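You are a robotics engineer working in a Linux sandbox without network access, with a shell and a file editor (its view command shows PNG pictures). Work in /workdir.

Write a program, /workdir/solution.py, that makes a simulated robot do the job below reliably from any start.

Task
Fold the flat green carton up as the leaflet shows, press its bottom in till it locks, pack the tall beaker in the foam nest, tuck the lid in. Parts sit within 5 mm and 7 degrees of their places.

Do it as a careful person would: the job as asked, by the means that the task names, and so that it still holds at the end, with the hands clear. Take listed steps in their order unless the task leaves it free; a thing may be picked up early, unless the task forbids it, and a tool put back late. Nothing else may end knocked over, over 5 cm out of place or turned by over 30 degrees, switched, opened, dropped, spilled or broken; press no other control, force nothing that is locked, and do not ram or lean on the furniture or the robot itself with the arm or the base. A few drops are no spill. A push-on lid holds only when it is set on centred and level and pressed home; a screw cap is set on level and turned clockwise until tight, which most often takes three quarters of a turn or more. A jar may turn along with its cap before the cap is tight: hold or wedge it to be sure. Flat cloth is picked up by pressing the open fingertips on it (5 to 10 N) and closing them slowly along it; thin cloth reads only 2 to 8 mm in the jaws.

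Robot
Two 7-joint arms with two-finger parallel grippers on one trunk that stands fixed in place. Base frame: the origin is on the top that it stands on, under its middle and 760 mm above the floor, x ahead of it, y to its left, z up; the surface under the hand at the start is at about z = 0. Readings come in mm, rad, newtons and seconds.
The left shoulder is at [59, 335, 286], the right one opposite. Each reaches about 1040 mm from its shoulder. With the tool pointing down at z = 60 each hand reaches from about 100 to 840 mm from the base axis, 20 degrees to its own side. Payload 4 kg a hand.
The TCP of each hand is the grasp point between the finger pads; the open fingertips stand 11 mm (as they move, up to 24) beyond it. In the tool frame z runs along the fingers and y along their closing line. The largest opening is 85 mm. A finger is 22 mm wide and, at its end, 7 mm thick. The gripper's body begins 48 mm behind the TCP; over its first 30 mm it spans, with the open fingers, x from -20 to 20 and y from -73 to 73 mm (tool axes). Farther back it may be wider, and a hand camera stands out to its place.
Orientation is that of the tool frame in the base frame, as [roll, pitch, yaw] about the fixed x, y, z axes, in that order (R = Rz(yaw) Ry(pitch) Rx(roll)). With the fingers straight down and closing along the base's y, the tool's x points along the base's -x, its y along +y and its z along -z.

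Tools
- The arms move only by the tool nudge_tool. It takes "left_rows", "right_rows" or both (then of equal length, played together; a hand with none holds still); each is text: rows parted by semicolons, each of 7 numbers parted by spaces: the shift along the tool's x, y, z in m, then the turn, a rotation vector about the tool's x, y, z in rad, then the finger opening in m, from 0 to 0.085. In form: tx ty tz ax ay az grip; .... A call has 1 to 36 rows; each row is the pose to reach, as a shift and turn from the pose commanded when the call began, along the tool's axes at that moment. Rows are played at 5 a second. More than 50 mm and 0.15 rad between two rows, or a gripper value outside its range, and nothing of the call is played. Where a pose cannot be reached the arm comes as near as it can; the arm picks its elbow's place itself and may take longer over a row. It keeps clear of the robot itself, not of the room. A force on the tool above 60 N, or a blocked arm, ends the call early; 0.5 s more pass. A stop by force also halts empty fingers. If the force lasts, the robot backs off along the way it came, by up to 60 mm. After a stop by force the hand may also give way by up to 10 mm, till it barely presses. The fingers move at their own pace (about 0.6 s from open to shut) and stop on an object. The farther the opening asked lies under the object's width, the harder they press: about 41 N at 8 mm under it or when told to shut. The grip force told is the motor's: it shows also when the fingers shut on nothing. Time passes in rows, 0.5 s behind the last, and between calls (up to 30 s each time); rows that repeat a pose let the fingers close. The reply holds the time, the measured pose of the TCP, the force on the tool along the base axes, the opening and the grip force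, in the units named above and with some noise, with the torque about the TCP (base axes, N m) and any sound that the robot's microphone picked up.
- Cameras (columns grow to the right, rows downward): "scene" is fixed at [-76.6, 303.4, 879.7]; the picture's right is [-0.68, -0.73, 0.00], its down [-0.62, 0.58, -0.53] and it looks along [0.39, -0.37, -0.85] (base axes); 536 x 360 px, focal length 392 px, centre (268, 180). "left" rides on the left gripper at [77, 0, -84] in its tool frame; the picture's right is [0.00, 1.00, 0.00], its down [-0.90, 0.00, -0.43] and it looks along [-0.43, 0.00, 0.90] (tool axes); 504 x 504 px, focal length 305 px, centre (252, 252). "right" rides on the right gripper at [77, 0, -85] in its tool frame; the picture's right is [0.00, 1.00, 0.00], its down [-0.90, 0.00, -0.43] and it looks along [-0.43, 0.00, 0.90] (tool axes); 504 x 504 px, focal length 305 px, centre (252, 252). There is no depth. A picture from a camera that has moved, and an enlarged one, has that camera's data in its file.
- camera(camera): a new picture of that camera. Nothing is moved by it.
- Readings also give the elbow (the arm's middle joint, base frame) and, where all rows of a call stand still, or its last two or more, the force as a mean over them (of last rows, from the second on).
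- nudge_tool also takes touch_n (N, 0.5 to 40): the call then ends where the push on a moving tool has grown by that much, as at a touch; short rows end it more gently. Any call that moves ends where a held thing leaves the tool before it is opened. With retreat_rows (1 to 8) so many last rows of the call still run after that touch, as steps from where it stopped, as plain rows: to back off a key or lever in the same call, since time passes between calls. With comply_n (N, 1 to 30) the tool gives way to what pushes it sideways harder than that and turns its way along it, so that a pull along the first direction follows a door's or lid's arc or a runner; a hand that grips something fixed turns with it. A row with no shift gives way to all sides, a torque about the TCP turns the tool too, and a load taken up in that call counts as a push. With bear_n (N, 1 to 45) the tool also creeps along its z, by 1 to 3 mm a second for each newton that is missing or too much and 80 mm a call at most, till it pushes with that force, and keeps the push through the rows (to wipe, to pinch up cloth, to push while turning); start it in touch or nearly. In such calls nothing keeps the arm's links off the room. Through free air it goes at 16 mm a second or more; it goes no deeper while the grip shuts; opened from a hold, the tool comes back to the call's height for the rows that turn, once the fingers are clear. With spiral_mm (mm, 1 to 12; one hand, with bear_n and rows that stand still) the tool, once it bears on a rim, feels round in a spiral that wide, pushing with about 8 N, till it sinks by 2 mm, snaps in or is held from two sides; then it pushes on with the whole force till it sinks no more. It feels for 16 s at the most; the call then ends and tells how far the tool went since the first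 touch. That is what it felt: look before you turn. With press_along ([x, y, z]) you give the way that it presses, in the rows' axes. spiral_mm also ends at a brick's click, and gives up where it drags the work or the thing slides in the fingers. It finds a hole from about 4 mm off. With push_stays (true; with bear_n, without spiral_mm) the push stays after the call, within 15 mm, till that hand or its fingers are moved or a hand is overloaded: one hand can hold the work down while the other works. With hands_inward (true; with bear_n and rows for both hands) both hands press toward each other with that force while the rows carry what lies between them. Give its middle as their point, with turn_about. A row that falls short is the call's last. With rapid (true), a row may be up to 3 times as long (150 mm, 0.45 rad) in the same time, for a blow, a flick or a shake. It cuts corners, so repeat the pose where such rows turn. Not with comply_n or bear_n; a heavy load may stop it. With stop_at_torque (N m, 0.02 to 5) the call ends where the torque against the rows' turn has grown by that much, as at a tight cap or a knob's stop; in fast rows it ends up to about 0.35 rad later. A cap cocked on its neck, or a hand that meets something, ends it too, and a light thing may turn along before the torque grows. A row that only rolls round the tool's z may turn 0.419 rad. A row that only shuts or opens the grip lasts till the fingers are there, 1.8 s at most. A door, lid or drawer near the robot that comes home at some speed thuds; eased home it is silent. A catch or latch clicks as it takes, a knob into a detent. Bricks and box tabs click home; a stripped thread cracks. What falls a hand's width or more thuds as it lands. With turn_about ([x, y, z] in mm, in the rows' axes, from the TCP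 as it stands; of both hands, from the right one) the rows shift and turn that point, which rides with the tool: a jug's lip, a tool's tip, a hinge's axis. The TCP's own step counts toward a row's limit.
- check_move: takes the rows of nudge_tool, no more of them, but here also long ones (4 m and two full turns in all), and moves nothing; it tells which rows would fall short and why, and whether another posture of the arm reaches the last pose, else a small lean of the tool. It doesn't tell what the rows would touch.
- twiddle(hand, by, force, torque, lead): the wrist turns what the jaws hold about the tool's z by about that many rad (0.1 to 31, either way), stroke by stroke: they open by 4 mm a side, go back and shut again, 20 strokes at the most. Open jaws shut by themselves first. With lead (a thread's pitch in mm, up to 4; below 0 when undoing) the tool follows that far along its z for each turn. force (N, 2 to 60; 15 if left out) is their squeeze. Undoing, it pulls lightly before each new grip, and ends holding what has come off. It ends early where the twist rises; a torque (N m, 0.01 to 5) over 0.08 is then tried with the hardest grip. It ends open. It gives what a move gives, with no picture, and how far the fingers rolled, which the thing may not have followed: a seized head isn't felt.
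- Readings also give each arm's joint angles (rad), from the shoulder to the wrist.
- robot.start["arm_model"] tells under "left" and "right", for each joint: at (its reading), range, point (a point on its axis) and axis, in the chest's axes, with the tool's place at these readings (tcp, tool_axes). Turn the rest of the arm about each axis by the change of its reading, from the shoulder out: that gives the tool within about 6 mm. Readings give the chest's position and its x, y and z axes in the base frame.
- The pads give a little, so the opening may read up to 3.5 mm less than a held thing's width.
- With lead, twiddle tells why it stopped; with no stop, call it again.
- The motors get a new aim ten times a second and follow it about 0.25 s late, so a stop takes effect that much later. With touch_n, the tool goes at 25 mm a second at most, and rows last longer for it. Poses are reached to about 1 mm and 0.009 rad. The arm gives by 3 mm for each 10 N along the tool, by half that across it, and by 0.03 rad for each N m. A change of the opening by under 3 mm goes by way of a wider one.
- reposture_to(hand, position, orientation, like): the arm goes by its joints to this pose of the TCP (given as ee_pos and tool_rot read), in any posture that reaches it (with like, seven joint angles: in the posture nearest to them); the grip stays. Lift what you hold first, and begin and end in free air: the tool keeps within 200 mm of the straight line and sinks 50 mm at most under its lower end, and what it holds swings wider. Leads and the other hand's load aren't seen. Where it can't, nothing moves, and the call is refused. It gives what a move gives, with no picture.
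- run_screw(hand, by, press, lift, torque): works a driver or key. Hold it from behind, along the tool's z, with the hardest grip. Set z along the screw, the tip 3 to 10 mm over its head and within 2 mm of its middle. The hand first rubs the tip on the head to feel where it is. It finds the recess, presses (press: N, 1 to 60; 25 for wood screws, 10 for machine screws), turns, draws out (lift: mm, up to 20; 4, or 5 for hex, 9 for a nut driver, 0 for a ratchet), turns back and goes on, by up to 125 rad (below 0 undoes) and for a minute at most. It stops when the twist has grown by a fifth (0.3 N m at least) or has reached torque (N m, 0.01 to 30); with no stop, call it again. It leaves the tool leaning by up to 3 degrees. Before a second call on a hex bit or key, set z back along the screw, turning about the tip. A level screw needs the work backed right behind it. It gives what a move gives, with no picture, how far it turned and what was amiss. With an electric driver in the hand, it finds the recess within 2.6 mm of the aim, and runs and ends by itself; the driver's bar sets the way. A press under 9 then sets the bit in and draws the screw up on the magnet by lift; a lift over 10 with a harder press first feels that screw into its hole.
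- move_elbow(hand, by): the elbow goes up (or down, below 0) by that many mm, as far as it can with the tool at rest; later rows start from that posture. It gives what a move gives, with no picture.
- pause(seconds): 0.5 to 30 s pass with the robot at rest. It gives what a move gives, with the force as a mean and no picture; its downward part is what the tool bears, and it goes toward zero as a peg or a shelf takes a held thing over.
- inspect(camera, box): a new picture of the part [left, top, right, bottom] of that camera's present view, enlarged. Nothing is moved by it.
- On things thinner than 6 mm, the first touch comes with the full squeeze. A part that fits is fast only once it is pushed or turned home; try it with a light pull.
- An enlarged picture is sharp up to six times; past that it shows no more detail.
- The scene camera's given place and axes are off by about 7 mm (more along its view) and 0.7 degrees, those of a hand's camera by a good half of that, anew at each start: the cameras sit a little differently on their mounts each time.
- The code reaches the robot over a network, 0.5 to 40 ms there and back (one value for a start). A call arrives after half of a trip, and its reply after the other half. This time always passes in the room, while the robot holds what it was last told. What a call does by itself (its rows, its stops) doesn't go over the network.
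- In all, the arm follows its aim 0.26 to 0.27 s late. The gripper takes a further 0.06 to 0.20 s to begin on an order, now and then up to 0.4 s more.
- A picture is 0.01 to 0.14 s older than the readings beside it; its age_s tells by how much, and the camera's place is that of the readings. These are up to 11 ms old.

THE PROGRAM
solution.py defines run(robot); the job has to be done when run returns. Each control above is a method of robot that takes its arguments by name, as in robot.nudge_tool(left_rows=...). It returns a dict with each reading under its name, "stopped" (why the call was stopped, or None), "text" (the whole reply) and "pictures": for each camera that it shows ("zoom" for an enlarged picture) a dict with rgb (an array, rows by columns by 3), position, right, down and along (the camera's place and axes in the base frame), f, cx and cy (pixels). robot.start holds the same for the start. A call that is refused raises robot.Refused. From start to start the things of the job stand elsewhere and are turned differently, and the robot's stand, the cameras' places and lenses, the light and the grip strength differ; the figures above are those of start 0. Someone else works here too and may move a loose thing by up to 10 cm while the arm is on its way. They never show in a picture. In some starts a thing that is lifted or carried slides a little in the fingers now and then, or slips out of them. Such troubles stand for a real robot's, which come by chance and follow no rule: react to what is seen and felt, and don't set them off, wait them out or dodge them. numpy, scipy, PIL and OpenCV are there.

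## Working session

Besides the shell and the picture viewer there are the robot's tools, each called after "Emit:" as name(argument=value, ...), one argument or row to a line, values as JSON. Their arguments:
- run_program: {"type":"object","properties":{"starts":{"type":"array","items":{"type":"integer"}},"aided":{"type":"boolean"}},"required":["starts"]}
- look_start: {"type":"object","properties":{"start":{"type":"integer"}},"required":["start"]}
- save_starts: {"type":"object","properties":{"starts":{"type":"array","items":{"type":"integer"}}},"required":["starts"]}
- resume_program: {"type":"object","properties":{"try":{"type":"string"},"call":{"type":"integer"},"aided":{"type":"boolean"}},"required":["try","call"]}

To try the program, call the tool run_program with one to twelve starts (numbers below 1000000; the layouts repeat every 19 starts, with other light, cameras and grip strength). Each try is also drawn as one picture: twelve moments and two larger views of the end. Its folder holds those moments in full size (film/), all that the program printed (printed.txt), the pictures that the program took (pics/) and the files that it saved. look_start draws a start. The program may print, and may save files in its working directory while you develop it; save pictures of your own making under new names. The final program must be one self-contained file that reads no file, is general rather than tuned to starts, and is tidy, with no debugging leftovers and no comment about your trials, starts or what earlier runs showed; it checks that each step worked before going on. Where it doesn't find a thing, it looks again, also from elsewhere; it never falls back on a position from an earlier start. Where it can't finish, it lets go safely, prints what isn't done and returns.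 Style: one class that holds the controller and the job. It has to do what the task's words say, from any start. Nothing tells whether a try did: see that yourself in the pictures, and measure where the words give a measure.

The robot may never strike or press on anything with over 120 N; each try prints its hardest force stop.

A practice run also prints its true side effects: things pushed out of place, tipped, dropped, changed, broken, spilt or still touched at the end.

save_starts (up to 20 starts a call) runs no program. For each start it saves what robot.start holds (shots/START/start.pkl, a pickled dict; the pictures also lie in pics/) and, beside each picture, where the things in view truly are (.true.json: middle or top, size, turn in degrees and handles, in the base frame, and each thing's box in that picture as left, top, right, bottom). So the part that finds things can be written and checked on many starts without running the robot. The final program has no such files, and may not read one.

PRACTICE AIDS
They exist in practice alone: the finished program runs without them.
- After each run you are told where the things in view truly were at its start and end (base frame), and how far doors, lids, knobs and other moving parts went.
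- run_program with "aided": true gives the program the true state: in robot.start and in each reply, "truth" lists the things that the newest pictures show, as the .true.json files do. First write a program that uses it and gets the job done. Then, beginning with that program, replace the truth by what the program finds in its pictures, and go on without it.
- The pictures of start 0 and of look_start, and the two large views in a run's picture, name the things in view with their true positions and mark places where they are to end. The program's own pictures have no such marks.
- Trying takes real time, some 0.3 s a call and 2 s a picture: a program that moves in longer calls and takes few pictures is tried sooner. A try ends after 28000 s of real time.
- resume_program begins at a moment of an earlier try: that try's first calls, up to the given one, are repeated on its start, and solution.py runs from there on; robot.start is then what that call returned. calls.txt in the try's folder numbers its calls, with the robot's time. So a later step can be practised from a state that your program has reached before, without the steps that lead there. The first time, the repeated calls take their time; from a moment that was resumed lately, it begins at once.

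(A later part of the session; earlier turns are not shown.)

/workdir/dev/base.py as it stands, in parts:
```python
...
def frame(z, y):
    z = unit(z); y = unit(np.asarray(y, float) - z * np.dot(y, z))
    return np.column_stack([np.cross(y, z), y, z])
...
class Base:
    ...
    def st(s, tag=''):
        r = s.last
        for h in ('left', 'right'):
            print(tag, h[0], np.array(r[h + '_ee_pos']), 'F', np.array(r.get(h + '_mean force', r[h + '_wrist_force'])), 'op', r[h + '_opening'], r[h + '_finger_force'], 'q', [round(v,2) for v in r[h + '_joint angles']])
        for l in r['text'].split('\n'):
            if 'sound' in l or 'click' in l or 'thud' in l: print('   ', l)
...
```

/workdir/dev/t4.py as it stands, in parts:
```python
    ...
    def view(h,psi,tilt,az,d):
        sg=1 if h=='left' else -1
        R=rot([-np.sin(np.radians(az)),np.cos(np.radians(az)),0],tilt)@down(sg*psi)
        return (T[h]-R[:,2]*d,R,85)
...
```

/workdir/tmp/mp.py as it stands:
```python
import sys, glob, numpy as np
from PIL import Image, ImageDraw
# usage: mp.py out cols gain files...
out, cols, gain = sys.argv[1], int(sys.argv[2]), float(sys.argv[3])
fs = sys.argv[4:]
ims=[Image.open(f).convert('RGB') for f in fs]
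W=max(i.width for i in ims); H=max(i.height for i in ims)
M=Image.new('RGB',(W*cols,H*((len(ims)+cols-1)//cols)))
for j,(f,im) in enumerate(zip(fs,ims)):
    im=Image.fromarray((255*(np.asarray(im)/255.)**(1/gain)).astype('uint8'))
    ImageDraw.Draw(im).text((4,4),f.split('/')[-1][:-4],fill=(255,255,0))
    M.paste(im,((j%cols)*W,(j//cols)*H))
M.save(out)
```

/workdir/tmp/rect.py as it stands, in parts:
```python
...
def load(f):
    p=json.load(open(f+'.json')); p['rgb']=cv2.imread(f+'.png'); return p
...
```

Emit:
run_program(
  starts=[3,4,18],
  aided=true,
)

```text
start 3: the program ran to its end; ended at 12 s after 16 calls; force stops 0; side effects: none; picture: runs/030_start3/film.png
truly, at the start (base frame, mm): green beaker carton middle [271.0, 124.0, 0.0], turned 34.0 degrees; foam nest middle [241.0, -90.0, 32.0], turned -18.0 degrees; tall beaker middle [478.0, -95.0, 50.0], turned 85.0 degrees; tuck flap middle [607.0, 213.0, 235.0], turned to 63.0 degrees (shut 90.0, open 0.0); tuck flap middle [622.0, -21.0, 270.0], turned to 78.0 degrees (shut 90.0, open 0.0); front wall middle [611.0, 213.0, 178.0], turned to 89.9 degrees (shut 0.0, open 90.0); lid middle [660.0, 213.0, 242.0], turned to 87.2 degrees (shut 90.0, open -15.0); first dust flap middle [664.0, -56.0, 242.0], turned to 80.0 degrees (shut 90.0, open 0.0); front wall middle [616.0, 96.0, 178.0], turned to 89.9 degrees (shut 0.0, open 90.0); front wall middle [618.0, -21.0, 178.0], turned to 90.0 degrees (shut 0.0, open 90.0); tuck flap middle [613.0, 217.0, 111.0], turned to 58.0 degrees (shut 90.0, open 0.0); lid middle [672.0, -22.0, 259.0], turned to 67.0 degrees (shut 90.0, open -15.0); other side wall middle [662.0, 267.0, 180.0], turned to 89.9 degrees (shut 0.0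, open 90.0); side wall middle [660.0, 158.0, 179.0], turned to 89.9 degrees (shut 0.0, open 90.0); side wall middle [667.0, -76.0, 179.0], turned to 90.0 degrees (shut 0.0, open 90.0); tuck flap middle [620.0, 335.0, 133.0], turned to 86.0 degrees (shut 90.0, open 0.0)
truly, at the end (base frame, mm): green beaker carton middle [271.0, 124.0, 0.0], turned 34.0 degrees; foam nest middle [241.0, -90.0, 32.0], turned -18.0 degrees; tall beaker middle [478.0, -95.0, 50.0], turned 85.0 degrees; count key middle [239.0, -208.0, 37.0], slid to -0.0 (shut 0.0, open 5.0); green beaker carton tuck flap middle [176.0, 262.0, 0.0], turned to 0.0 degrees (shut 90.0, open 0.0); zero key middle [239.0, -247.0, 37.0], slid to -0.0 (shut 0.0, open 5.0); green beaker carton lid middle [209.0, 214.0, 0.0], turned to 0.0 degrees (shut 90.0, open 0.0); green beaker carton second dust flap middle [224.0, 188.0, 6.0], turned to 0.0 degrees (shut 90.0, open 0.0); green beaker carton first dust flap middle [312.0, 248.0, 4.0], turned to -0.0 degrees (shut 90.0, open 0.0); tally counter middle [255.0, -225.0, 23.0], turned -90.0 degrees; beaker board middle [328.0, -88.0, 4.0], turned -96.0 degrees; second hooked bottom flap middle [323.0, 453.0, 38.0], turned to 3.6 degrees (shut 90.0, open 0.0); second hooked bottom flap middle [293.0, 458.0, 29.0], turned to 3.7 degrees (shut 90.0, open 0.0); second hooked bottom flap middle [309.0, 457.0, 31.0], turned to 2.5 degrees (shut 90.0, open 0.0); second hooked bottom flap middle [291.0, 460.0, 26.0], turned to 3.5 degrees (shut 90.0, open 0.0); second hooked bottom flap middle [320.0, 461.0, 35.0], turned to 3.2 degrees (shut 90.0, open 0.0)
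truly, parts that move: tuck flap turns from 90 (shut) to 0 (open) degrees: 63 at the start, 63 to 63 on the way, 63 at the end; tuck flap turns from 90 (shut) to 0 (open) degrees: 78 at the start, 78 to 78 on the way, 78 at the end; front wall turns from 0 (shut) to 90 (open) degrees: 89.9 at the start, 89.9 to 89.9 on the way, 89.9 at the end; lid turns from 90 (shut) to -15 (open) degrees: 87.2 at the start, 87.2 to 87.2 on the way, 87.2 at the end; first dust flap turns from 90 (shut) to 0 (open) degrees: 80 at the start, 80 to 80 on the way, 80 at the end; front wall turns from 0 (shut) to 90 (open) degrees: 89.9 at the start, 89.9 to 89.9 on the way, 89.9 at the end; front wall turns from 0 (shut) to 90 (open) degrees: 90 at the start, 90 to 90 on the way, 90 at the end; tuck flap turns from 90 (shut) to 0 (open) degrees: 58 at the start, 58 to 58 on the way, 58 at the end
 l [213.8 290.8 319. ] F [0.1 0.1 0.1] op 85.2 0.0 q [-0.89, -0.81, -0.25, 2.25, -0.41, 1.42, 0.61]
 r [213.1 -89.1 320.3] F [-0.1  0.2  0.1] op 85.5 0.1 q [0.02, -0.29, -1.01, 1.98, 0.06, 1.14, -1.14]
[('foam ', [241.0, -90.0, 32.0], -18.0, 0), ('tall ', [478.0, -95.0, 50.0], 85.0, 41), ('foam ', [241.0, -90.0, 32.0], -18.0, 0), ('tall ', [478.0, -95.0, 50.0], 85.0, 41), ('foam ', [241.0, -90.0, 32.0], -18.0, 0), ('tall ', [478.0, -95.0, 50.0], 85.0, 41)]

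start 4: the program ran to its end; ended at 13 s after 16 calls; force stops 0; side effects: none; picture: runs/030_start4/film.png
truly, at the start (base frame, mm): green beaker carton middle [346.0, 154.0, 0.0], turned -166.0 degrees; foam nest middle [189.0, -110.0, 32.0], turned 139.0 degrees; tall beaker middle [320.0, -261.0, 29.0], turned 2.0 degrees; tuck flap middle [572.0, -71.0, 270.0], turned to 78.0 degrees (shut 90.0, open 0.0); tuck flap middle [557.0, 163.0, 235.0], turned to 63.0 degrees (shut 90.0, open 0.0); front wall middle [568.0, -71.0, 178.0], turned to 90.0 degrees (shut 0.0, open 90.0); first dust flap middle [614.0, -106.0, 242.0], turned to 80.0 degrees (shut 90.0, open 0.0); lid middle [622.0, -72.0, 259.0], turned to 67.0 degrees (shut 90.0, open -15.0); second dust flap middle [616.0, -37.0, 242.0], turned to 80.0 degrees (shut 90.0, open 0.0); side wall middle [617.0, -126.0, 179.0], turned to 90.0 degrees (shut 0.0, open 90.0); front wall middle [561.0, 163.0, 178.0], turned to 89.9 degrees (shut 0.0, open 90.0); lid middle [610.0, 163.0, 242.0], turned to 87.2 degrees (shut 90.0, open -15.0); tuck flap middle [562.0, -65.0, 111.0], turned to 58.0 degrees (shut 90.0, open 0.0); tuck flap middle [570.0, 46.0, 267.0], turned to 87.0 degrees (shut 90.0, open 0.0); notched bottom flap middle [598.0, -71.0, 123.0], turned to 89.8 degrees (shut 90.0, open 0.0); other side wall middle [619.0, -17.0, 179.0], turned to 90.0 degrees (shut 0.0, open 90.0)
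truly, at the end (base frame, mm): green beaker carton middle [346.0, 154.0, 0.0], turned -166.0 degrees; foam nest middle [189.0, -110.0, 32.0], turned 139.0 degrees; tall beaker middle [320.0, -261.0, 29.0], turned 2.0 degrees; second hooked bottom flap middle [273.0, 403.0, 38.0], turned to 3.6 degrees (shut 90.0, open 0.0); second hooked bottom flap middle [259.0, 407.0, 31.0], turned to 2.5 degrees (shut 90.0, open 0.0); bottom tongue flap middle [265.0, 424.0, 40.0], turned to -3.5 degrees (shut 90.0, open 0.0); second hooked bottom flap middle [270.0, 411.0, 35.0], turned to 3.2 degrees (shut 90.0, open 0.0); second hooked bottom flap middle [243.0, 408.0, 29.0], turned to 3.7 degrees (shut 90.0, open 0.0); second hooked bottom flap middle [241.0, 410.0, 26.0], turned to 3.5 degrees (shut 90.0, open 0.0); bottom tongue flap middle [252.0, 428.0, 34.0], turned to -3.7 degrees (shut 90.0, open 0.0); bottom tongue flap middle [262.0, 431.0, 37.0], turned to -3.7 degrees (shut 90.0, open 0.0); beaker board middle [262.0, -119.0, 4.0], turned -91.0 degrees; green beaker carton notched bottom flap middle [231.0, 215.0, 9.0], turned to 0.3 degrees (shut 90.0, open 0.0); bottom tongue flap middle [239.0, 430.0, 31.0], turned to -3.5 degrees (shut 90.0, open 0.0); bottom tongue flap middle [237.0, 431.0, 28.0], turned to -3.8 degrees (shut 90.0, open 0.0); second hooked bottom flap middle [230.0, 406.0, 13.0], turned to 2.5 degrees (shut 90.0, open 0.0)
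truly, parts that move: tuck flap turns from 90 (shut) to 0 (open) degrees: 78 at the start, 78 to 78 on the way, 78 at the end; tuck flap turns from 90 (shut) to 0 (open) degrees: 63 at the start, 63 to 63 on the way, 63 at the end; front wall turns from 0 (shut) to 90 (open) degrees: 90 at the start, 90 to 90 on the way, 90 at the end; first dust flap turns from 90 (shut) to 0 (open) degrees: 80 at the start, 80 to 80 on the way, 80 at the end; lid turns from 90 (shut) to -15 (open) degrees: 67 at the start, 67 to 67 on the way, 67 at the end; second dust flap turns from 90 (shut) to 0 (open) degrees: 80 at the start, 80 to 80 on the way, 80 at the end; side wall turns from 0 (shut) to 90 (open) degrees: 90 at the start, 90 to 90 on the way, 90 at the end; front wall turns from 0 (shut) to 90 (open) degrees: 89.9 at the start, 89.9 to 89.9 on the way, 89.9 at the end
 l [213.3 292.  320.9] F [-0.1  0.2  0.2] op 85.2 0.1 q [-0.24, -0.7, -0.19, 2.24, -0.16, 1.24, 0.01]
 r [214.5 -89.7 320.2] F [-0.1  0.3  0.1] op 85.1 0.1 q [0.05, -0.27, -0.99, 1.98, 0.08, 1.14, -1.16]
[('foam ', [189.0, -110.0, 32.0], 139.0, 0), ('tall ', [320.0, -261.0, 29.0], 2.0, 89), ('foam ', [189.0, -110.0, 32.0], 139.0, 0), ('tall ', [320.0, -261.0, 29.0], 2.0, 89), ('foam ', [189.0, -110.0, 32.0], 139.0, 0), ('tall ', [320.0, -261.0, 29.0], 2.0, 89)]

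start 18: the program ran to its end; ended at 12 s after 16 calls; force stops 0; side effects: none; picture: runs/030_start18/film.png
truly, at the start (base frame, mm): green beaker carton middle [424.0, 188.0, 0.0], turned 6.0 degrees; foam nest middle [211.0, -56.0, 32.0], turned 115.0 degrees; tall beaker middle [467.0, -102.0, 46.0], turned -108.0 degrees; tuck flap middle [607.0, 213.0, 235.0], turned to 63.0 degrees (shut 90.0, open 0.0); front wall middle [611.0, 213.0, 178.0], turned to 89.9 degrees (shut 0.0, open 90.0); lid middle [660.0, 213.0, 242.0], turned to 87.2 degrees (shut 90.0, open -15.0); tuck flap middle [613.0, 217.0, 111.0], turned to 58.0 degrees (shut 90.0, open 0.0); tuck flap middle [620.0, 335.0, 133.0], turned to 86.0 degrees (shut 90.0, open 0.0); other side wall middle [662.0, 267.0, 180.0], turned to 89.9 degrees (shut 0.0, open 90.0); notched bottom flap middle [641.0, 213.0, 122.0], turned to 89.9 degrees (shut 90.0, open 0.0); side wall middle [660.0, 158.0, 179.0], turned to 89.9 degrees (shut 0.0, open 90.0); tuck flap middle [622.0, -21.0, 270.0], turned to 78.0 degrees (shut 90.0, open 0.0); second dust flap middle [664.0, 251.0, 119.0], turned to 89.9 degrees (shut 90.0, open 0.0); front wall middle [616.0, 96.0, 178.0], turned to 89.9 degrees (shut 0.0, open 90.0); first dust flap middle [665.0, 299.0, 121.0], turned to 84.5 degrees (shut 90.0, open 0.0); other side wall middle [666.0, 151.0, 179.0], turned to 89.9 degrees (shut 0.0, open 90.0)
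truly, at the end (base frame, mm): green beaker carton middle [424.0, 188.0, 0.0], turned 6.0 degrees; foam nest middle [211.0, -56.0, 32.0], turned 115.0 degrees; tall beaker middle [467.0, -102.0, 46.0], turned -108.0 degrees; count key middle [239.0, -208.0, 37.0], slid to -0.0 (shut 0.0, open 5.0); zero key middle [239.0, -247.0, 37.0], slid to -0.0 (shut 0.0, open 5.0); beaker board middle [310.0, -97.0, 4.0], turned -88.0 degrees; tally counter middle [255.0, -225.0, 23.0], turned -90.0 degrees; second hooked bottom flap middle [323.0, 453.0, 38.0], turned to 3.6 degrees (shut 90.0, open 0.0); second hooked bottom flap middle [293.0, 458.0, 29.0], turned to 3.7 degrees (shut 90.0, open 0.0); second hooked bottom flap middle [309.0, 457.0, 31.0], turned to 2.5 degrees (shut 90.0, open 0.0); second hooked bottom flap middle [291.0, 460.0, 26.0], turned to 3.5 degrees (shut 90.0, open 0.0); second hooked bottom flap middle [320.0, 461.0, 35.0], turned to 3.2 degrees (shut 90.0, open 0.0); bottom tongue flap middle [315.0, 474.0, 40.0], turned to -3.5 degrees (shut 90.0, open 0.0); bottom tongue flap middle [302.0, 478.0, 34.0], turned to -3.7 degrees (shut 90.0, open 0.0); bottom tongue flap middle [289.0, 480.0, 31.0], turned to -3.5 degrees (shut 90.0, open 0.0); second hooked bottom flap middle [280.0, 456.0, 13.0], turned to 2.5 degrees (shut 90.0, open 0.0)
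truly, parts that move: tuck flap turns from 90 (shut) to 0 (open) degrees: 63 at the start, 63 to 63 on the way, 63 at the end; front wall turns from 0 (shut) to 90 (open) degrees: 89.9 at the start, 89.9 to 89.9 on the way, 89.9 at the end; lid turns from 90 (shut) to -15 (open) degrees: 87.2 at the start, 87.2 to 87.2 on the way, 87.2 at the end; tuck flap turns from 90 (shut) to 0 (open) degrees: 58 at the start, 58 to 58 on the way, 58 at the end; tuck flap turns from 90 (shut) to 0 (open) degrees: 86 at the start, 86 to 86 on the way, 86 at the end; other side wall turns from 0 (shut) to 90 (open) degrees: 89.9 at the start, 89.9 to 89.9 on the way, 89.9 at the end; notched bottom flap turns from 90 (shut) to 0 (open) degrees: 89.9 at the start, 89.9 to 89.9 on the way, 89.9 at the end; side wall turns from 0 (shut) to 90 (open) degrees: 89.9 at the start, 89.9 to 89.9 on the way, 89.9 at the end
  OFF left [-1.8  4.   2.5] 0.3 []
 l [213.4 290.  319.5] F [-0.1 -0.1 -0.2] op 85.3 0.0 q [-0.54, -0.75, -0.24, 2.25, -0.28, 1.3, 0.28]
 r [214.7 -90.  319.8] F [-0.1  0.2  0.1] op 85.2 0.1 q [0.04, -0.28, -0.99, 1.98, 0.07, 1.13, -1.15]
[('foam ', [211.0, -56.0, 32.0], 115.0, 0), ('tall ', [467.0, -102.0, 46.0], -108.0, 54), ('foam ', [211.0, -56.0, 32.0], 115.0, 0), ('tall ', [467.0, -102.0, 46.0], -108.0, 54), ('foam ', [211.0, -56.0, 32.0], 115.0, 0), ('tall ', [467.0, -102.0, 46.0], -108.0, 54)]
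```

```bash
cd /workdir; python3 tmp/mp.py tmp/m.png 4 1.3 $(ls runs/030_start3/pics/*_left.png | tail -4) $(ls runs/030_start3/pics/*_right.png | tail -4)  $(ls runs/030_start4/pics/*_right.png | tail -4)  $(ls runs/030_start18/pics/*_right.png | tail -4)
```

```text
(no output)
```

View /workdir/tmp/m.png

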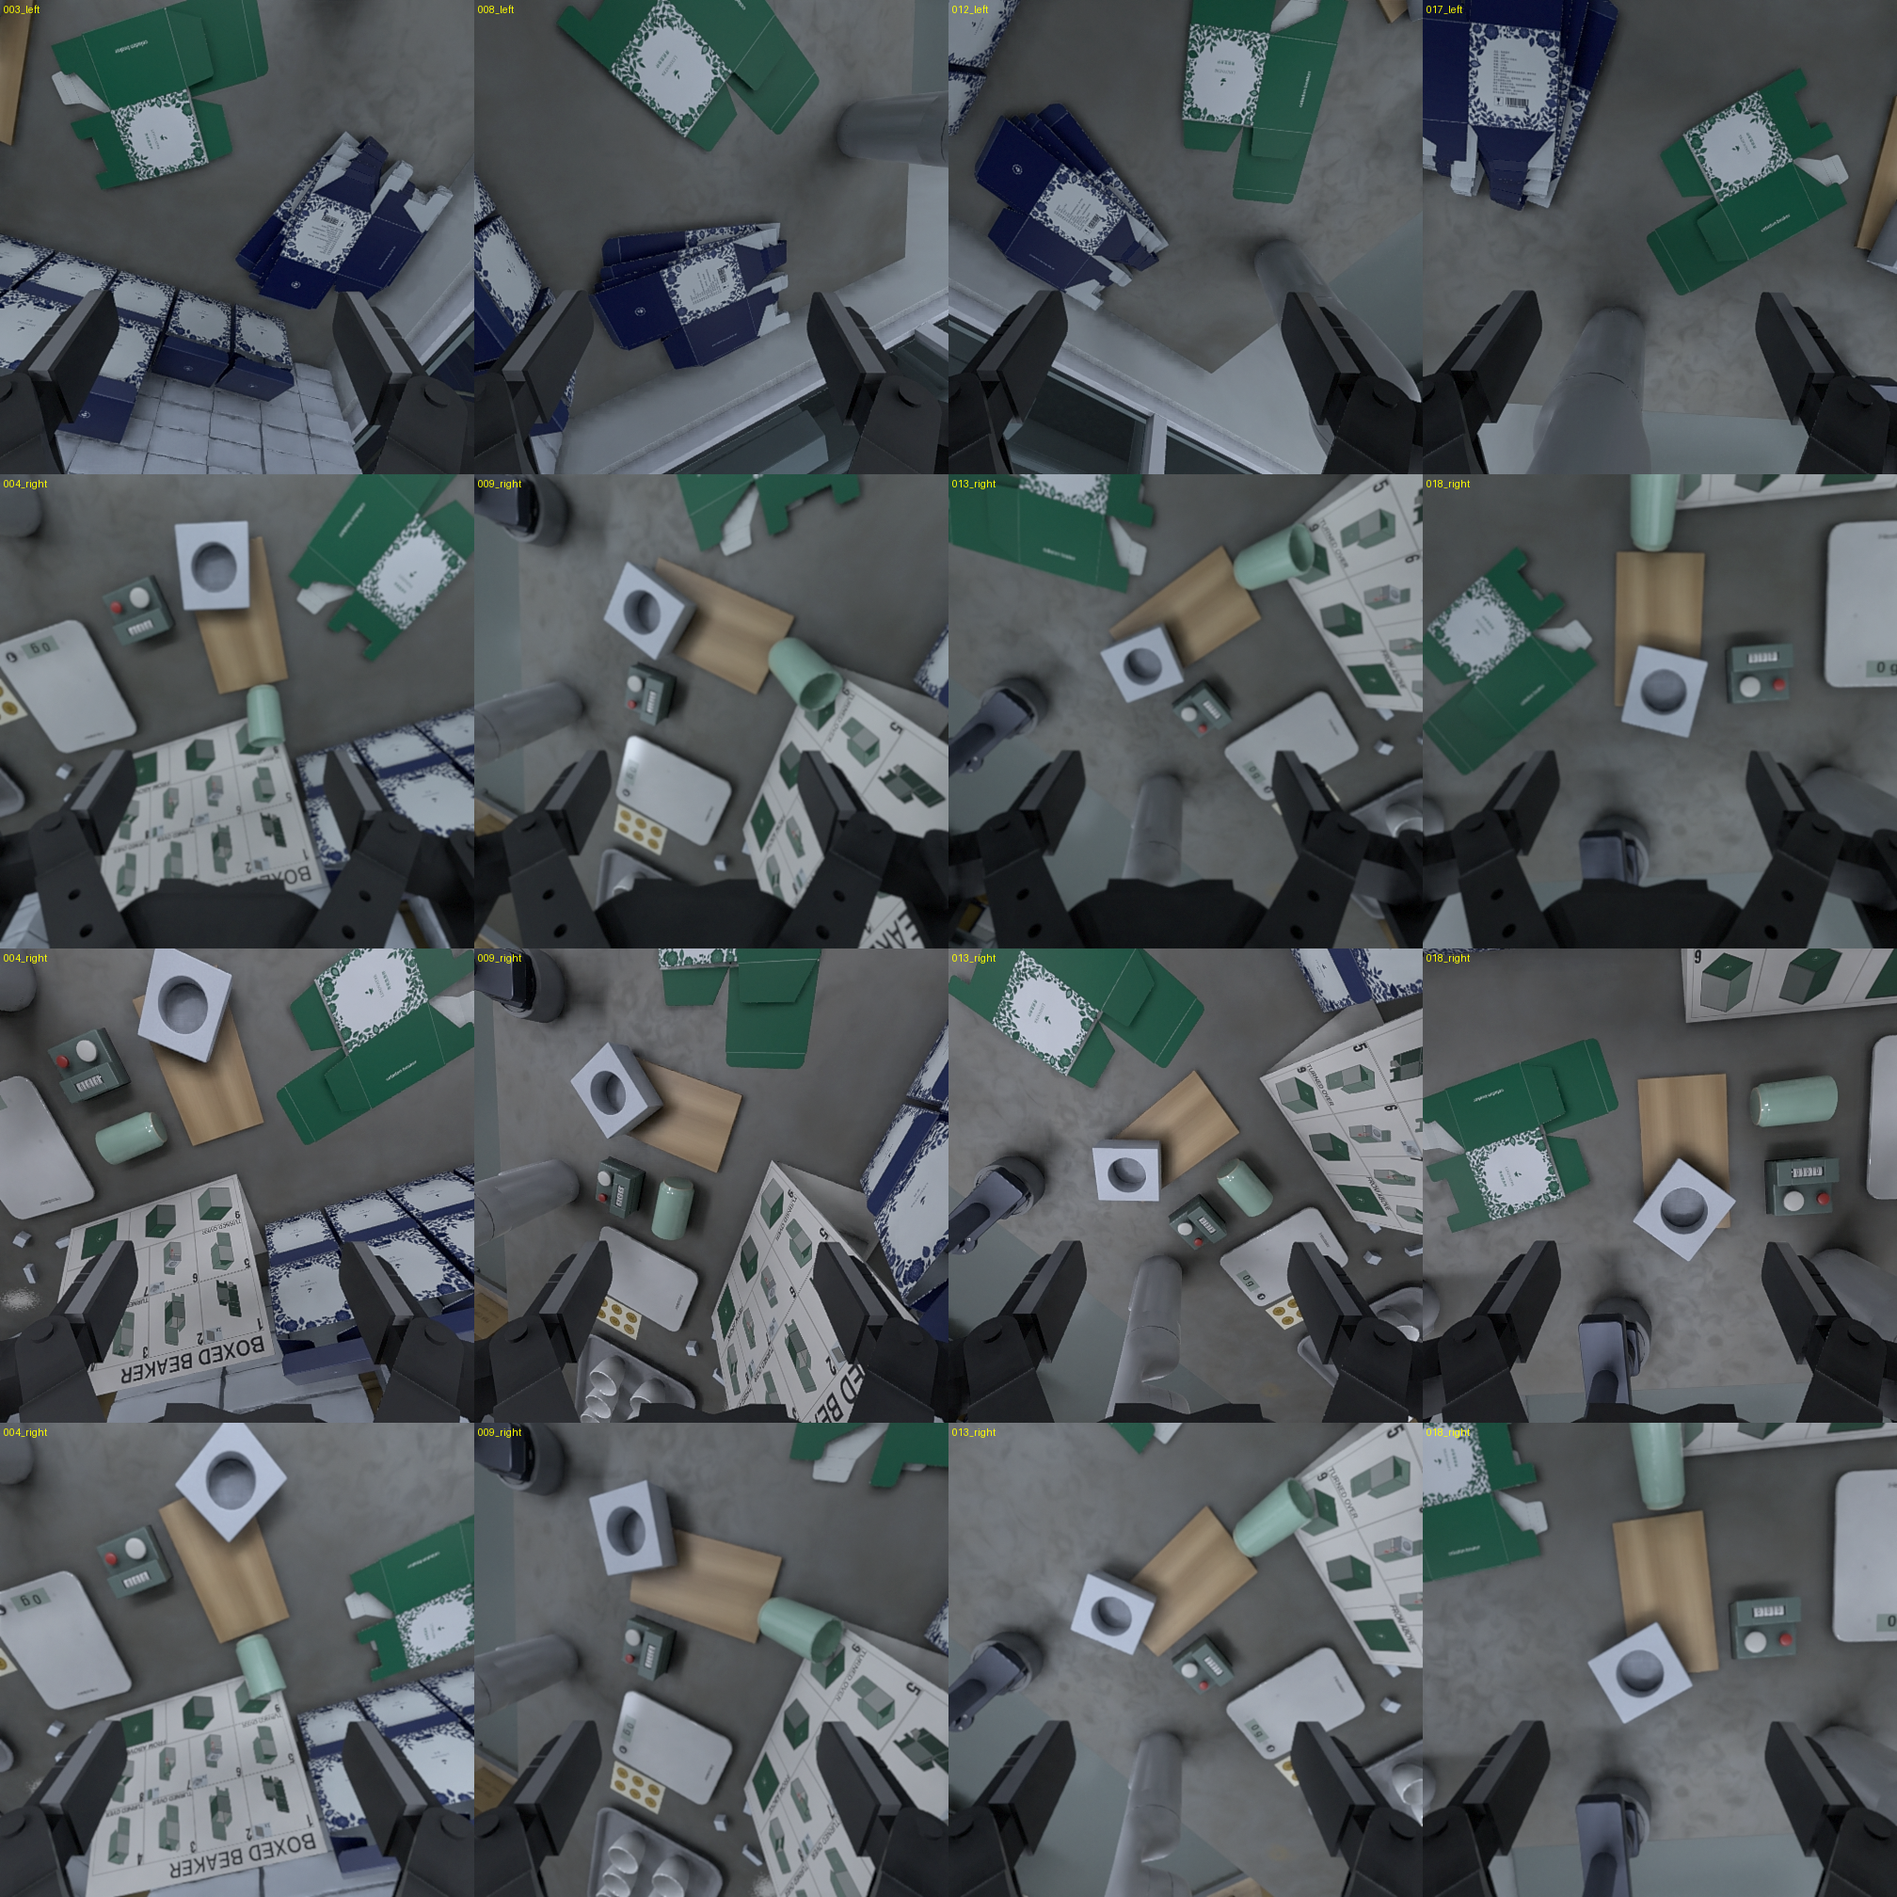

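```bash
mkdir -p /workdir/src; cd /workdir; cat > tmp/ba.py <<'EOF'
import pickle, sys, time, numpy as np, cv2, itertools
from scipy.spatial.transform import Rotation as Rot
from scipy.optimize import least_squares
np.set_printoptions(precision=2, suppress=True, linewidth=200)
def calib(pics, extra=False):
    sift=cv2.SIFT_create(1500,contrastThreshold=.015); K=[]
    for p in pics:
        g=cv2.cvtColor(np.asarray(p['rgb']),cv2.COLOR_RGB2GRAY); m=np.zeros_like(g); m[:]=255
        m[290:,:175]=0; m[290:,329:]=0; m[400:]=0
        k,d=sift.detectAndCompute(g,m); d=np.sqrt(d/d.sum(1,keepdims=True))
        K.append(((np.array([x.pt for x in k])-.25+OFF-[p['cx'],p['cy']])/p['f'],d))
    R0=np.array([np.column_stack([p['right'],p['down'],p['along']]) for p in pics]); R0=Rot.from_matrix(R0).as_matrix(); P0=np.array([p['position'] for p in pics])
    def resid(x,uv,seen,pts=False):
        R=R0@Rot.from_rotvec(x[3:6]/300).as_matrix(); P=P0+R0@x[:3]
        if len(x)>6: uv=uv*(1+x[6]/300+x[7]/100*(uv**2).sum(-1,keepdims=True))
        d=np.einsum('vij,nvj->nvi',R,np.dstack([uv,np.ones(seen.shape)])); d/=np.linalg.norm(d,axis=2,keepdims=True)
        A=(np.eye(3)-d[...,None]*d[...,None,:])*seen[...,None,None]
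        X=np.linalg.solve(A.sum(1)+1e-9*np.eye(3),np.einsum('nvij,vj->ni',A,P)[...,None])[...,0]
        c=np.einsum('vji,nvj->nvi',R,X[:,None]-P)
        e=(c[...,:2]/c[...,2:]-uv)*seen[...,None]*305
        return (e,X) if pts else e
    n=len(pics); tracks=[]
    for i,j in itertools.combinations(range(n),2):
        S=K[i][1]@K[j][1].T; a=S.argmax(1); top=np.sort(S,1)[:,-2:]
        ok=(S.argmax(0)[a]==np.arange(len(a)))&(np.sqrt(np.maximum(0,1-top[:,1]))<.85*np.sqrt(1-top[:,0]))
        uv=np.zeros((ok.sum(),n,2)); seen=np.zeros((ok.sum(),n),bool); seen[:,[i,j]]=True; uv[:,i]=K[i][0][ok]; uv[:,j]=K[j][0][a[ok]]
        e,X=resid(np.zeros(6),uv,seen,True)
        for u,(ia,ib) in zip((abs(e).max((1,2))<7)&(X[:,2]>-60)&(X[:,2]<260),zip(np.flatnonzero(ok),a[ok])):
            if u:
                t={(i,ia),(j,ib)}; old=[q for q in tracks if q&t]
                tracks=[q for q in tracks if not q&t]+[t.union(*old)]
    uv=np.zeros((len(tracks),n,2)); seen=np.zeros((len(tracks),n),bool)
    for k,t in enumerate(tracks):
        for i,a in t: uv[k,i]=K[i][0][a]; seen[k,i]=True
    x=np.zeros(8 if extra else 6)
    for sc in (2,.6,.3):
        r=least_squares(lambda x:np.r_[resid(x,uv,seen)[seen].ravel(),x*.05],x,loss='cauchy',f_scale=sc); x=r.x
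    e,X=resid(x,uv,seen,True); good=abs(e).max((1,2))<1
    sd=np.sqrt(np.diag(np.linalg.inv(r.jac.T@r.jac)))*.3
    return x,sd,good.sum(),(seen.sum(1)[good]>2).sum(),np.median(abs(e[seen])),X[good]
OFF=.5
if __name__=='__main__':
  for f in sys.argv[1:]:
    S=pickle.load(open(f+'/shots.pkl','rb'))
    for h in ('left','right'):
        pics=[s['pic'] for s in S if s['cam']==h][:4]
        for ex in (False,True):
            t=time.time(); x,sd,n,n3,me,X=calib(pics,ex)
            print(f[-8:],h,round(pics[0]['f']),x,'sd',sd,n,n3,round(me,2),round(time.time()-t,1),'z',np.histogram(X[:,2],np.arange(-2,14,2))[0])
  print({k:v for k,v in pics[0].items() if k!='rgb'})
EOF
python3 tmp/ba.py runs/030_start*
```

```text
_start18 left 305 [-2.69  2.66 -7.85 -1.55  0.95 -0.75] sd [0.29 0.29 1.04 0.15 0.26 0.55] 371 140 0.09 0.3 z [ 3  6  7  7  5 35 72]
_start18 left 305 [-2.73  2.54 -7.58 -1.62  1.05 -0.98  0.03  0.13] sd [0.3  0.31 1.14 0.24 0.27 0.61 0.8  0.17] 371 140 0.08 0.4 z [ 3  6  7  4  8 29 78]
_start18 right 305 [ 0.98 -2.58  9.26  0.97  0.59 -3.66] sd [0.25 0.55 1.81 0.22 0.31 0.93] 240 41 0.13 0.2 z [ 3  6  6  8 14 26  5]
_start18 right 305 [ 1.08 -2.51  5.81  1.27  0.36 -3.21 -3.13 -0.32] sd [0.26 0.55 2.   0.26 0.32 0.94 0.82 0.13] 239 39 0.13 0.3 z [ 3  4  7  8  8 10 20]
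0_start3 left 305 [ 4.42 -0.64  7.73 -1.73  0.18 -3.08] sd [0.32 0.3  0.91 0.19 0.3  0.54] 448 224 0.09 0.3 z [  5   7   9   2  14 104  66]
0_start3 left 305 [ 4.32 -0.66  7.58 -1.26  0.54 -4.09 -1.77 -0.21] sd [0.36 0.34 1.01 0.29 0.4  0.8  0.73 0.17] 451 225 0.09 0.4 z [  4   9   7   5   9 107  63]
0_start3 right 305 [  4.04   3.   -13.61  -2.05  -1.06  -3.24] sd [0.23 0.46 1.31 0.21 0.28 0.77] 332 85 0.11 0.3 z [ 1  7  8  7 20 72 45]
0_start3 right 305 [  3.88   2.61 -17.03  -1.93  -1.04  -3.02  -3.19  -0.4 ] sd [0.25 0.49 1.65 0.24 0.3  0.8  0.8  0.13] 334 85 0.11 0.4 z [ 1  7  7  8 21 71 45]
0_start4 left 305 [-0.18  1.59  2.07 -0.56 -0.72 -0.49] sd [0.21 0.31 0.77 0.16 0.26 0.57] 637 302 0.09 0.5 z [  6   9   9  21  18 135  36]
0_start4 left 305 [ 0.07  1.57  1.56 -0.29 -0.93 -0.29 -1.24 -0.34] sd [0.24 0.32 0.87 0.2  0.29 0.6  0.67 0.13] 637 302 0.09 0.5 z [  4   9  11  19  17 132  39]
0_start4 right 305 [-0.9  -0.8  -2.09  0.63 -0.26 -2.01] sd [0.24 0.54 1.25 0.26 0.33 0.83] 227 58 0.12 0.3 z [ 3  4  8  1  6 12 62]
0_start4 right 305 [-0.9  -0.14 -0.26  0.83 -0.36 -1.66  2.07  0.19] sd [0.27 0.55 1.49 0.28 0.35 0.82 1.02 0.2 ] 228 58 0.12 0.4 z [ 3  4  8  1  7 13 61]
{'position': array([259.7, -62.8, 473. ]), 'right': array([0.34, 0.94, 0.  ]), 'down': array([ 0.85, -0.31,  0.43]), 'along': array([ 0.4 , -0.15, -0.9 ]), 'f': 305.2, 'cx': 252.0, 'cy': 252.0, 'age_s': 0.116}
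```

```bash
cd /workdir; python3 - <<'EOF'
import pickle, numpy as np, cv2
from PIL import Image
T=[]
for k,h in ((3,'left'),(3,'right'),(4,'left')):
    S=pickle.load(open(f'runs/030_start{k}/shots.pkl','rb'))
    P=[s['pic'] for s in S if s['cam']==h]
    im=np.mean([np.asarray(p['rgb'],float) for p in P],0)
    print(P[0]['f'],P[0]['right'].tolist(),P[0]['position'].tolist())
    T.append(cv2.resize((255*(im[270:504]/255)**.5).astype('uint8'),None,fx=2.5,fy=2.5,interpolation=cv2.INTER_CUBIC))
Image.fromarray(np.vstack(T)).save('tmp/m.png')
print([pickle.load(open(f'shots/{k}/start.pkl','rb'))['pictures'][h]['f'] for k in range(19) for h in ('left','right')])
p,R=S[0]['tool']; c=S[0]['pic']; print(R.T@(c['position']-p), R.T@np.column_stack([c['right'],c['down'],c['along']]))
EOF
```

```text
305.2 [-0.3445, 0.9387, -0.0] [256.0, 262.6, 475.4]
305.2 [0.3433, 0.9392, -0.0027] [258.1, -63.8, 475.2]
305.2 [-0.3431, 0.9393, 0.0009] [257.7, 261.2, 474.8]
[305.2, 305.2, 305.2, 305.2, 305.2, 305.2, 305.2, 305.2, 305.2, 305.2, 305.2, 305.2, 305.2, 305.2, 305.2, 305.2, 305.2, 305.2, 305.2, 305.2, 305.2, 305.2, 305.2, 305.2, 305.2, 305.2, 305.2, 305.2, 305.2, 305.2, 305.2, 305.2, 305.2, 305.2, 305.2, 305.2, 305.2, 305.2]
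[ 7.67452356e+01  5.53270501e-02 -8.47701938e+01] [[ 6.24911230e-04 -9.03105183e-01 -4.29404184e-01]
 [ 1.00000015e+00 -6.52860926e-06  1.65413798e-03]
 [-1.49078322e-03 -4.29411315e-01  9.03115032e-01]]
```

View /workdir/tmp/m.png

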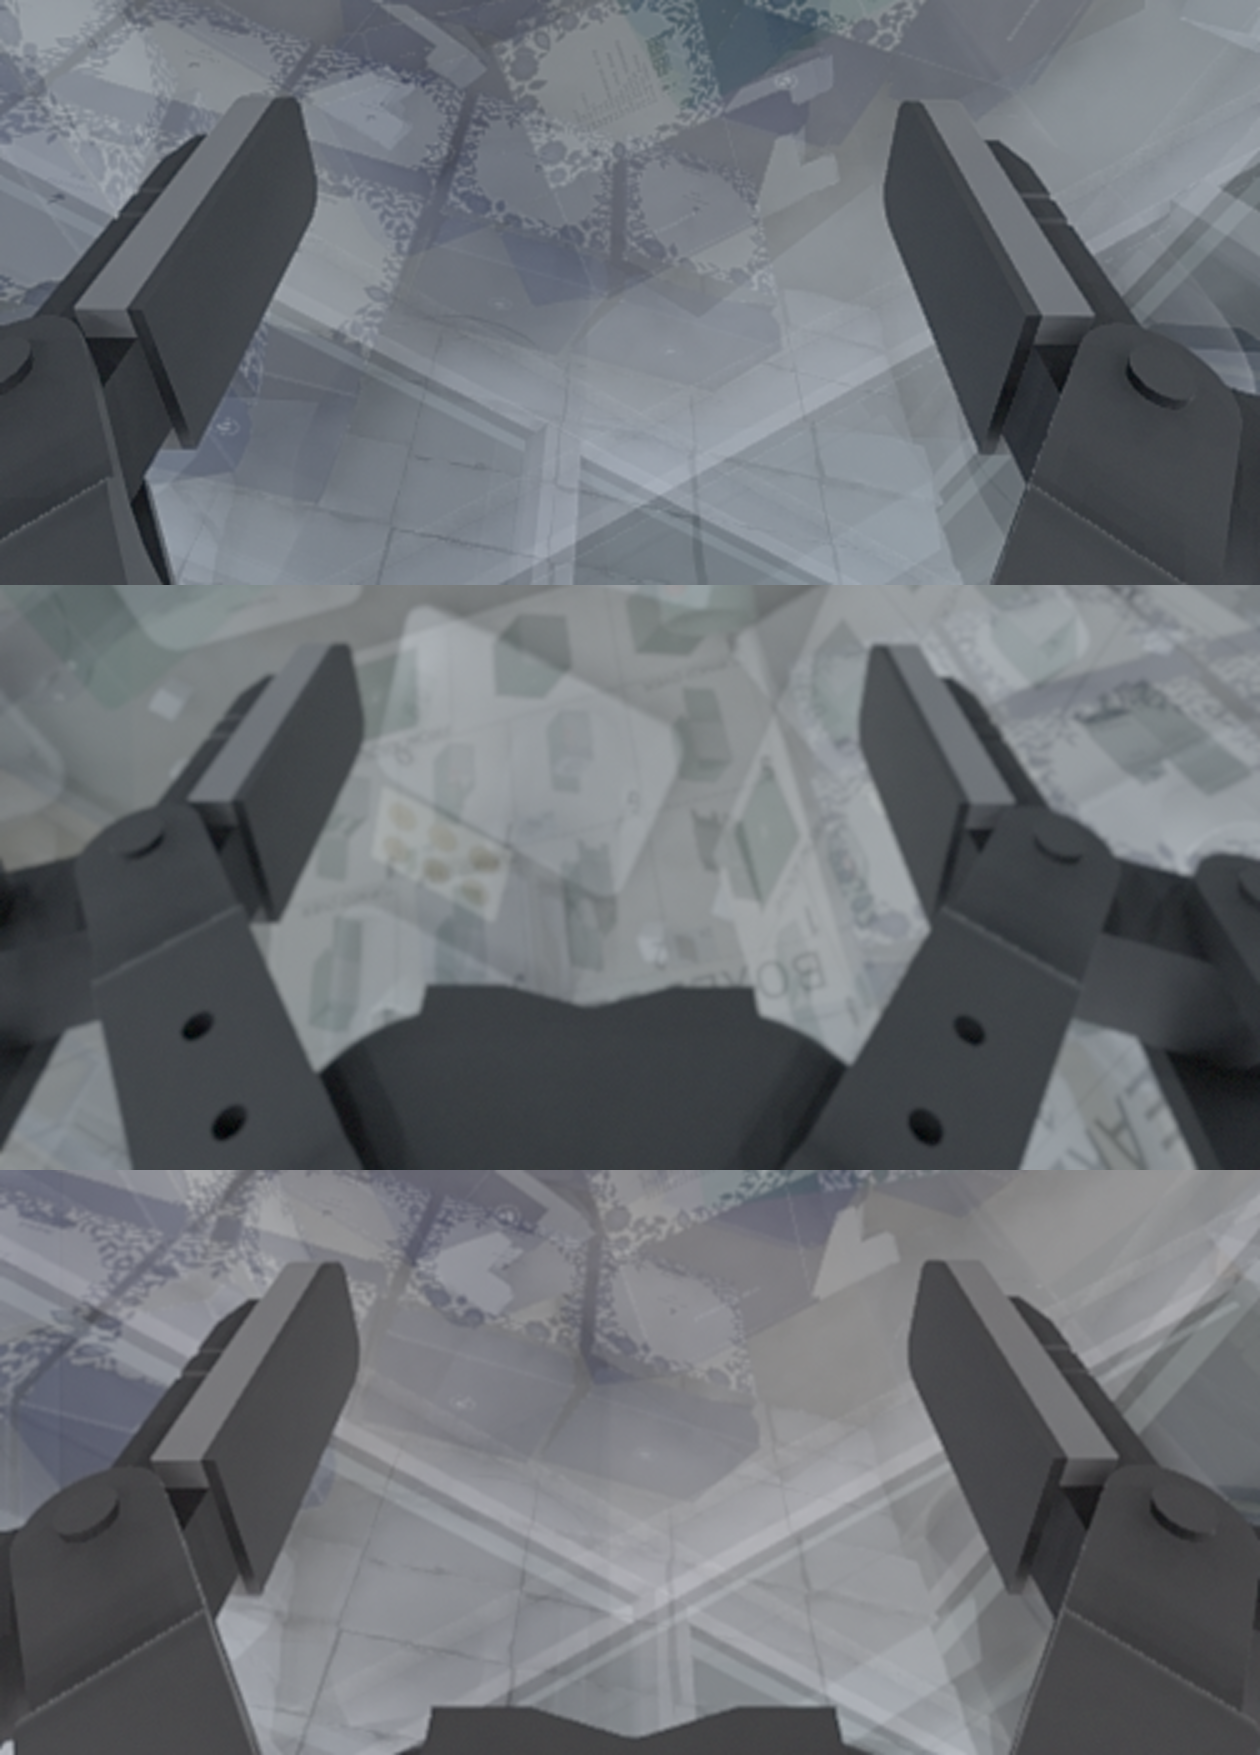

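```bash
cd /workdir; cat > src/00_head.py <<'EOF'
"""Folds the green carton, locks its bottom, packs nest and beaker and tucks the lid in.

Lengths are in mm and angles in degrees. A pose is a 4 x 4 matrix in the robot's base frame.
The carton's frame lies in the middle of its printed front wall: x runs across that wall,
y towards the lid and z out of the carton.
"""
import itertools
from types import SimpleNamespace

import cv2
import numpy as np
from scipy.optimize import least_squares
from scipy.spatial.transform import Rotation

X, Y, Z = np.eye(3)
HANDS = ('left', 'right')


def sin(angle):
    return np.sin(np.radians(angle))


def cos(angle):
    return np.cos(np.radians(angle))


def unit(vectors):
    vectors = np.asarray(vectors, float)
    return vectors / (np.linalg.norm(vectors, axis=-1, keepdims=True) + 1e-12)


def heading(vector):
    return np.degrees(np.arctan2(vector[1], vector[0]))


def angle_between(a, b):
    return np.degrees(np.arccos(np.clip(unit(a) @ unit(b), -1, 1)))


def shift(*offset):
    pose = np.eye(4)
    pose[:3, 3] = np.hstack(offset)
    return pose


def spin(vector):
    """The turn by a rotation vector given in degrees."""
    pose = np.eye(4)
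    pose[:3, :3] = cv2.Rodrigues(np.radians(np.asarray(vector, float)))[0]
    return pose


def turn_of(pose):
    """The rotation vector of a pose, in degrees."""
    return np.degrees(Rotation.from_matrix(pose[:3, :3]).as_rotvec())


def aimed(z, y):
    """The turn whose z axis is z and whose y axis is nearest to y."""
    z = unit(z)
    y = unit(y - z * np.dot(y, z))
    pose = np.eye(4)
    pose[:3, :3] = np.column_stack([np.cross(y, z), y, z])
    return pose


def downward(yaw):
    """Fingers straight down, the hand's camera on the side that this heading points to."""
    return spin(Z * yaw) @ aimed(-Z, -Y)


def placed(position, pose):
    pose = pose.copy()
    pose[:3, 3] = position
    return pose


def inverse(pose):
    return np.linalg.inv(pose)


def carried(pose, points):
    return np.asarray(points, float) @ pose[:3, :3].T + pose[:3, 3]


def tip_reach(opening):
    """How far the fingertips stand beyond the TCP at an opening."""
    return 11 + 57 * (np.cos(np.arcsin(opening / 114 - 0.1045)) - 0.766)


def project(view, points):
    """Pixels (as array indices) of points given in the base frame."""
    local = (points - view.pose[:3, 3]) @ view.pose[:3, :3]
    return local[..., :2] / np.maximum(local[..., 2:], 1) * view.focal + view.centre


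def rays(view, pixels):
    flat = (np.asarray(pixels, float) - view.centre) / view.focal
    return np.concatenate([flat, np.ones(flat.shape[:-1] + (1,))], -1) @ view.pose[:3, :3].T


def sample(image, pixels):
    """Bilinear look-up, zero outside of the image."""
    pixels = np.float32(np.atleast_2d(pixels))
    grid = pixels if pixels.ndim == 3 else pixels[None]
    values = cv2.remap(image, grid, None, cv2.INTER_LINEAR)
    return values if pixels.ndim == 3 else values[0]


def find_edges(image, pixels, normals, reach):
    """Offset along each normal at which the image drops most steeply, and the size of that drop."""
    steps = np.arange(-reach - 2, reach + 2.1, 0.5)
    line = pixels[:, None] + normals[:, None] * steps[:, None]
    along = (normals[:, ::-1] * [1.5, -1.5])[:, None]
    profile = sum(sample(image, line + side * along) for side in (-1, 0, 1)) / 3
    drop = profile[:, :-6] - profile[:, 6:]
    middle = steps[3:-3]
    best = 1 + (drop * (1 - 0.4 * (middle / (reach + 1)) ** 2))[:, 1:-1].argmax(1)
    slope = profile[:, :-1] - profile[:, 1:]
    near = best[:, None] + np.arange(6)
    weight = np.maximum(np.take_along_axis(slope, near, 1), 0) ** 2 + 1e-12
    offset = (weight * (steps[near] + 0.25)).sum(1) / weight.sum(1)
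    return offset, drop[np.arange(len(best)), best]
EOF
cat > tmp/ba2.py <<'EOF'
exec(open('/workdir/src/00_head.py').read())
import pickle, sys, time
np.set_printoptions(precision=2, suppress=True, linewidth=200)
def mkview(s):
    p=s['pic']; pose=np.eye(4); pose[:3,:3]=Rotation.from_matrix(np.column_stack([p['right'],p['down'],p['along']])).as_matrix(); pose[:3,3]=p['position']
    return SimpleNamespace(rgb=np.asarray(p['rgb']),pose=pose,focal=p['f'],centre=np.array([p['cx'],p['cy']])-.5)
MOUNT=shift(76.8,0,-84.6)@aimed([-.4298,0,.9029],np.array([-.9029,0,-.4298]))
def tracks_of(views):
    sift=cv2.SIFT_create(1500,contrastThreshold=.015); K=[]
    for v in views:
        g=cv2.cvtColor(v.rgb,cv2.COLOR_RGB2GRAY); m=np.full_like(g,255)
        m[270:,:175]=0; m[270:,329:]=0; m[400:]=0
        k,d=sift.detectAndCompute(g,m); K.append((np.array([x.pt for x in k])-.25,np.sqrt(d/d.sum(1,keepdims=True))))
    n=len(views); tracks=[]
    for i,j in itertools.combinations(range(n),2):
        S=K[i][1]@K[j][1].T; a=S.argmax(1); top=1-np.sort(S,1)[:,-2:]
        ok=np.flatnonzero((S.argmax(0)[a]==np.arange(len(a)))&(top[:,1]<.72*top[:,0]))
        px=np.full((len(ok),n,2),np.nan); px[:,i]=K[i][0][ok]; px[:,j]=K[j][0][a[ok]]
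        e,P=resid(views,np.zeros(6),px)
        for k in ok[(abs(e).max((1,2))<8)&(P[:,2]>-80)&(P[:,2]<260)]:
            t={(i,k),(j,a[k])}; tracks=[q for q in tracks if not q&t]+[t.union(*[q for q in tracks if q&t])]
    px=np.full((len(tracks),n,2),np.nan)
    for k,t in enumerate(tracks):
        for i,a in t: px[k,i]=K[i][0][a]
    return px
def fixed(v,x,pose=None): return SimpleNamespace(pose=(v.pose if pose is None else pose)@shift(x[:3])@spin(x[3:6]/5),focal=v.focal,centre=v.centre)
def resid(views,x,px):
    V=[fixed(v,x) for v in views]; seen=~np.isnan(px[...,0])
    d=np.stack([unit(rays(v,np.nan_to_num(px[:,i]))) for i,v in enumerate(V)],1)
    A=(np.eye(3)-d[...,None]*d[...,None,:])*seen[...,None,None]
    P=np.linalg.solve(A.sum(1)+1e-9*np.eye(3),np.einsum('nvij,vj->ni',A,[v.pose[:3,3] for v in V])[...,None])[...,0]
    return np.nan_to_num(np.stack([project(v,P) for v in V],1)-px),P
def pads(geo):
    P=[];D=[];O=[]
    for s in (-1,1):
        for z in np.linspace(-18,3,10): P.append([-11+geo[0],s*42.65,z]); D.append(Z); O.append([-1,-s,0])
        for x in np.linspace(-7,7,10): P.append([x,s*42.65,11+geo[1]]); D.append(X); O.append([0,-s,1])
    return np.array(P),np.array(D),np.array(O,float)
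def normals(v,P,D,O):
    a=project(v,P); t=unit(project(v,P+D)-a); n=t[:,::-1]*[1,-1]
    return a,n*np.sign(((project(v,P+O)-a)*n).sum(1))[:,None]
def calib(views,geo=(0,0),wf=1):
    px=tracks_of(views); seen=~np.isnan(px[...,0]); x=np.zeros(6)
    for sc in (2,.5): x=least_squares(lambda x:np.r_[resid(views,x,px)[0][seen].ravel(),x*.05],x,loss='cauchy',f_scale=sc).x
    x0=x.copy()
    dark=-np.mean([np.log(v.rgb.mean(2)+15) for v in views],0).astype('f4'); P,D,O=pads(geo)
    for reach in (7,3,2):
        a,n=normals(fixed(views[0],x,MOUNT),P,D,O); off,st=find_edges(dark,a,n,reach); tg=a+n*off[:,None]
        fr=lambda x:((project(fixed(views[0],x,MOUNT),P)-tg)*n).sum(1)
        if reach==7: first=off.reshape(4,10).mean(1)
        x=least_squares(lambda x:np.r_[resid(views,x,px)[0][seen].ravel(),fr(x)*wf*(st>.1)],x,loss='cauchy',f_scale=reach/5).x
    e,Q=resid(views,x,px); good=abs(e).max((1,2))<.6
    return x0,x,first,fr(x).reshape(4,10).mean(1),Q[good],st.min()
if __name__=='__main__':
  for f in sys.argv[1:]:
    S=pickle.load(open(f+'/shots.pkl','rb'))
    for h in HANDS:
        V=[mkview(s) for s in S if s['cam']==h][:4]
        s=[s for s in S if s['cam']==h][0]; T=np.eye(4); T[:3,3],T[:3,:3]=s['tool']; M=inverse(T)@V[0].pose
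        t=time.time(); x0,x,first,last,Q,st=calib(V)
        c=[t for s in S for t in s['truth'] if t['name']=='green beaker carton'][0]; L=carried(inverse(shift(c['centre'])@spin(Z*c['yaw'])),Q); L=L[(abs(L[:,0]-97)<50)&(abs(L[:,1])<55)]
        print(f[-3:],h[0],x0,x,first,last,len(Q),'z',np.median(L[:,2]).round(1),len(L),round(st,2),M[:3,3])
EOF
python3 tmp/ba2.py runs/030_start*
```

```text
t18 l [-2.69  2.5  -7.26 -1.47  0.84 -0.45] [-3.01  1.47 -3.45 -1.43  0.77  0.49] [ 0.58 -2.92 -2.28 -5.27] [-0.04  0.07  0.02 -0.  ] 326 z 10.4 85 0.59 [ 76.75  -0.07 -84.7 ]
t18 r [ 0.68 -2.15  7.54  0.9   0.94 -4.22] [ 0.81 -1.55  8.21  1.39 -0.04 -1.07] [ 1.8   0.79 -3.79 -2.1 ] [-0.02  0.05  0.06 -0.06] 201 z 11.2 32 0.71 [ 76.77  -0.19 -84.47]
rt3 l [ 4.2  -0.63  8.2  -1.57  0.28 -2.87] [ 4.06 -0.31  7.72 -1.47  0.19 -2.25] [ 0.85  1.29 -1.08  0.11] [-0.02  0.05  0.11 -0.09] 422 z 9.5 145 0.33 [ 77.08  -0.28 -84.81]
rt3 r [  4.08   3.09 -13.74  -1.92  -1.16  -2.72] [ 4.18  3.31 -8.94 -1.   -2.01 -0.24] [-0.57 -3.37 -3.94 -4.83] [ 0.11 -0.02  0.08  0.01] 288 z 10.3 106 0.64 [ 76.44   0.28 -83.65]
rt4 l [-0.12  1.56  2.08 -0.55 -0.72 -0.52] [ 0.12  0.45  3.76 -0.94 -1.3   0.94] [ 1.12 -2.11 -0.65 -2.54] [-0.11  0.11  0.04 -0.05] 566 z 9.3 136 0.5 [ 76.75   0.06 -84.77]
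rt4 r [-1.07 -0.55 -1.37  0.84 -0.29 -1.51] [-0.55 -1.53  0.1   0.52 -0.55 -1.55] [-0.87 -2.96  1.33 -0.88] [-0.02  0.06  0.03 -0.05] 187 z 11.2 63 0.57 [ 76.43  -0.   -84.6 ]
```

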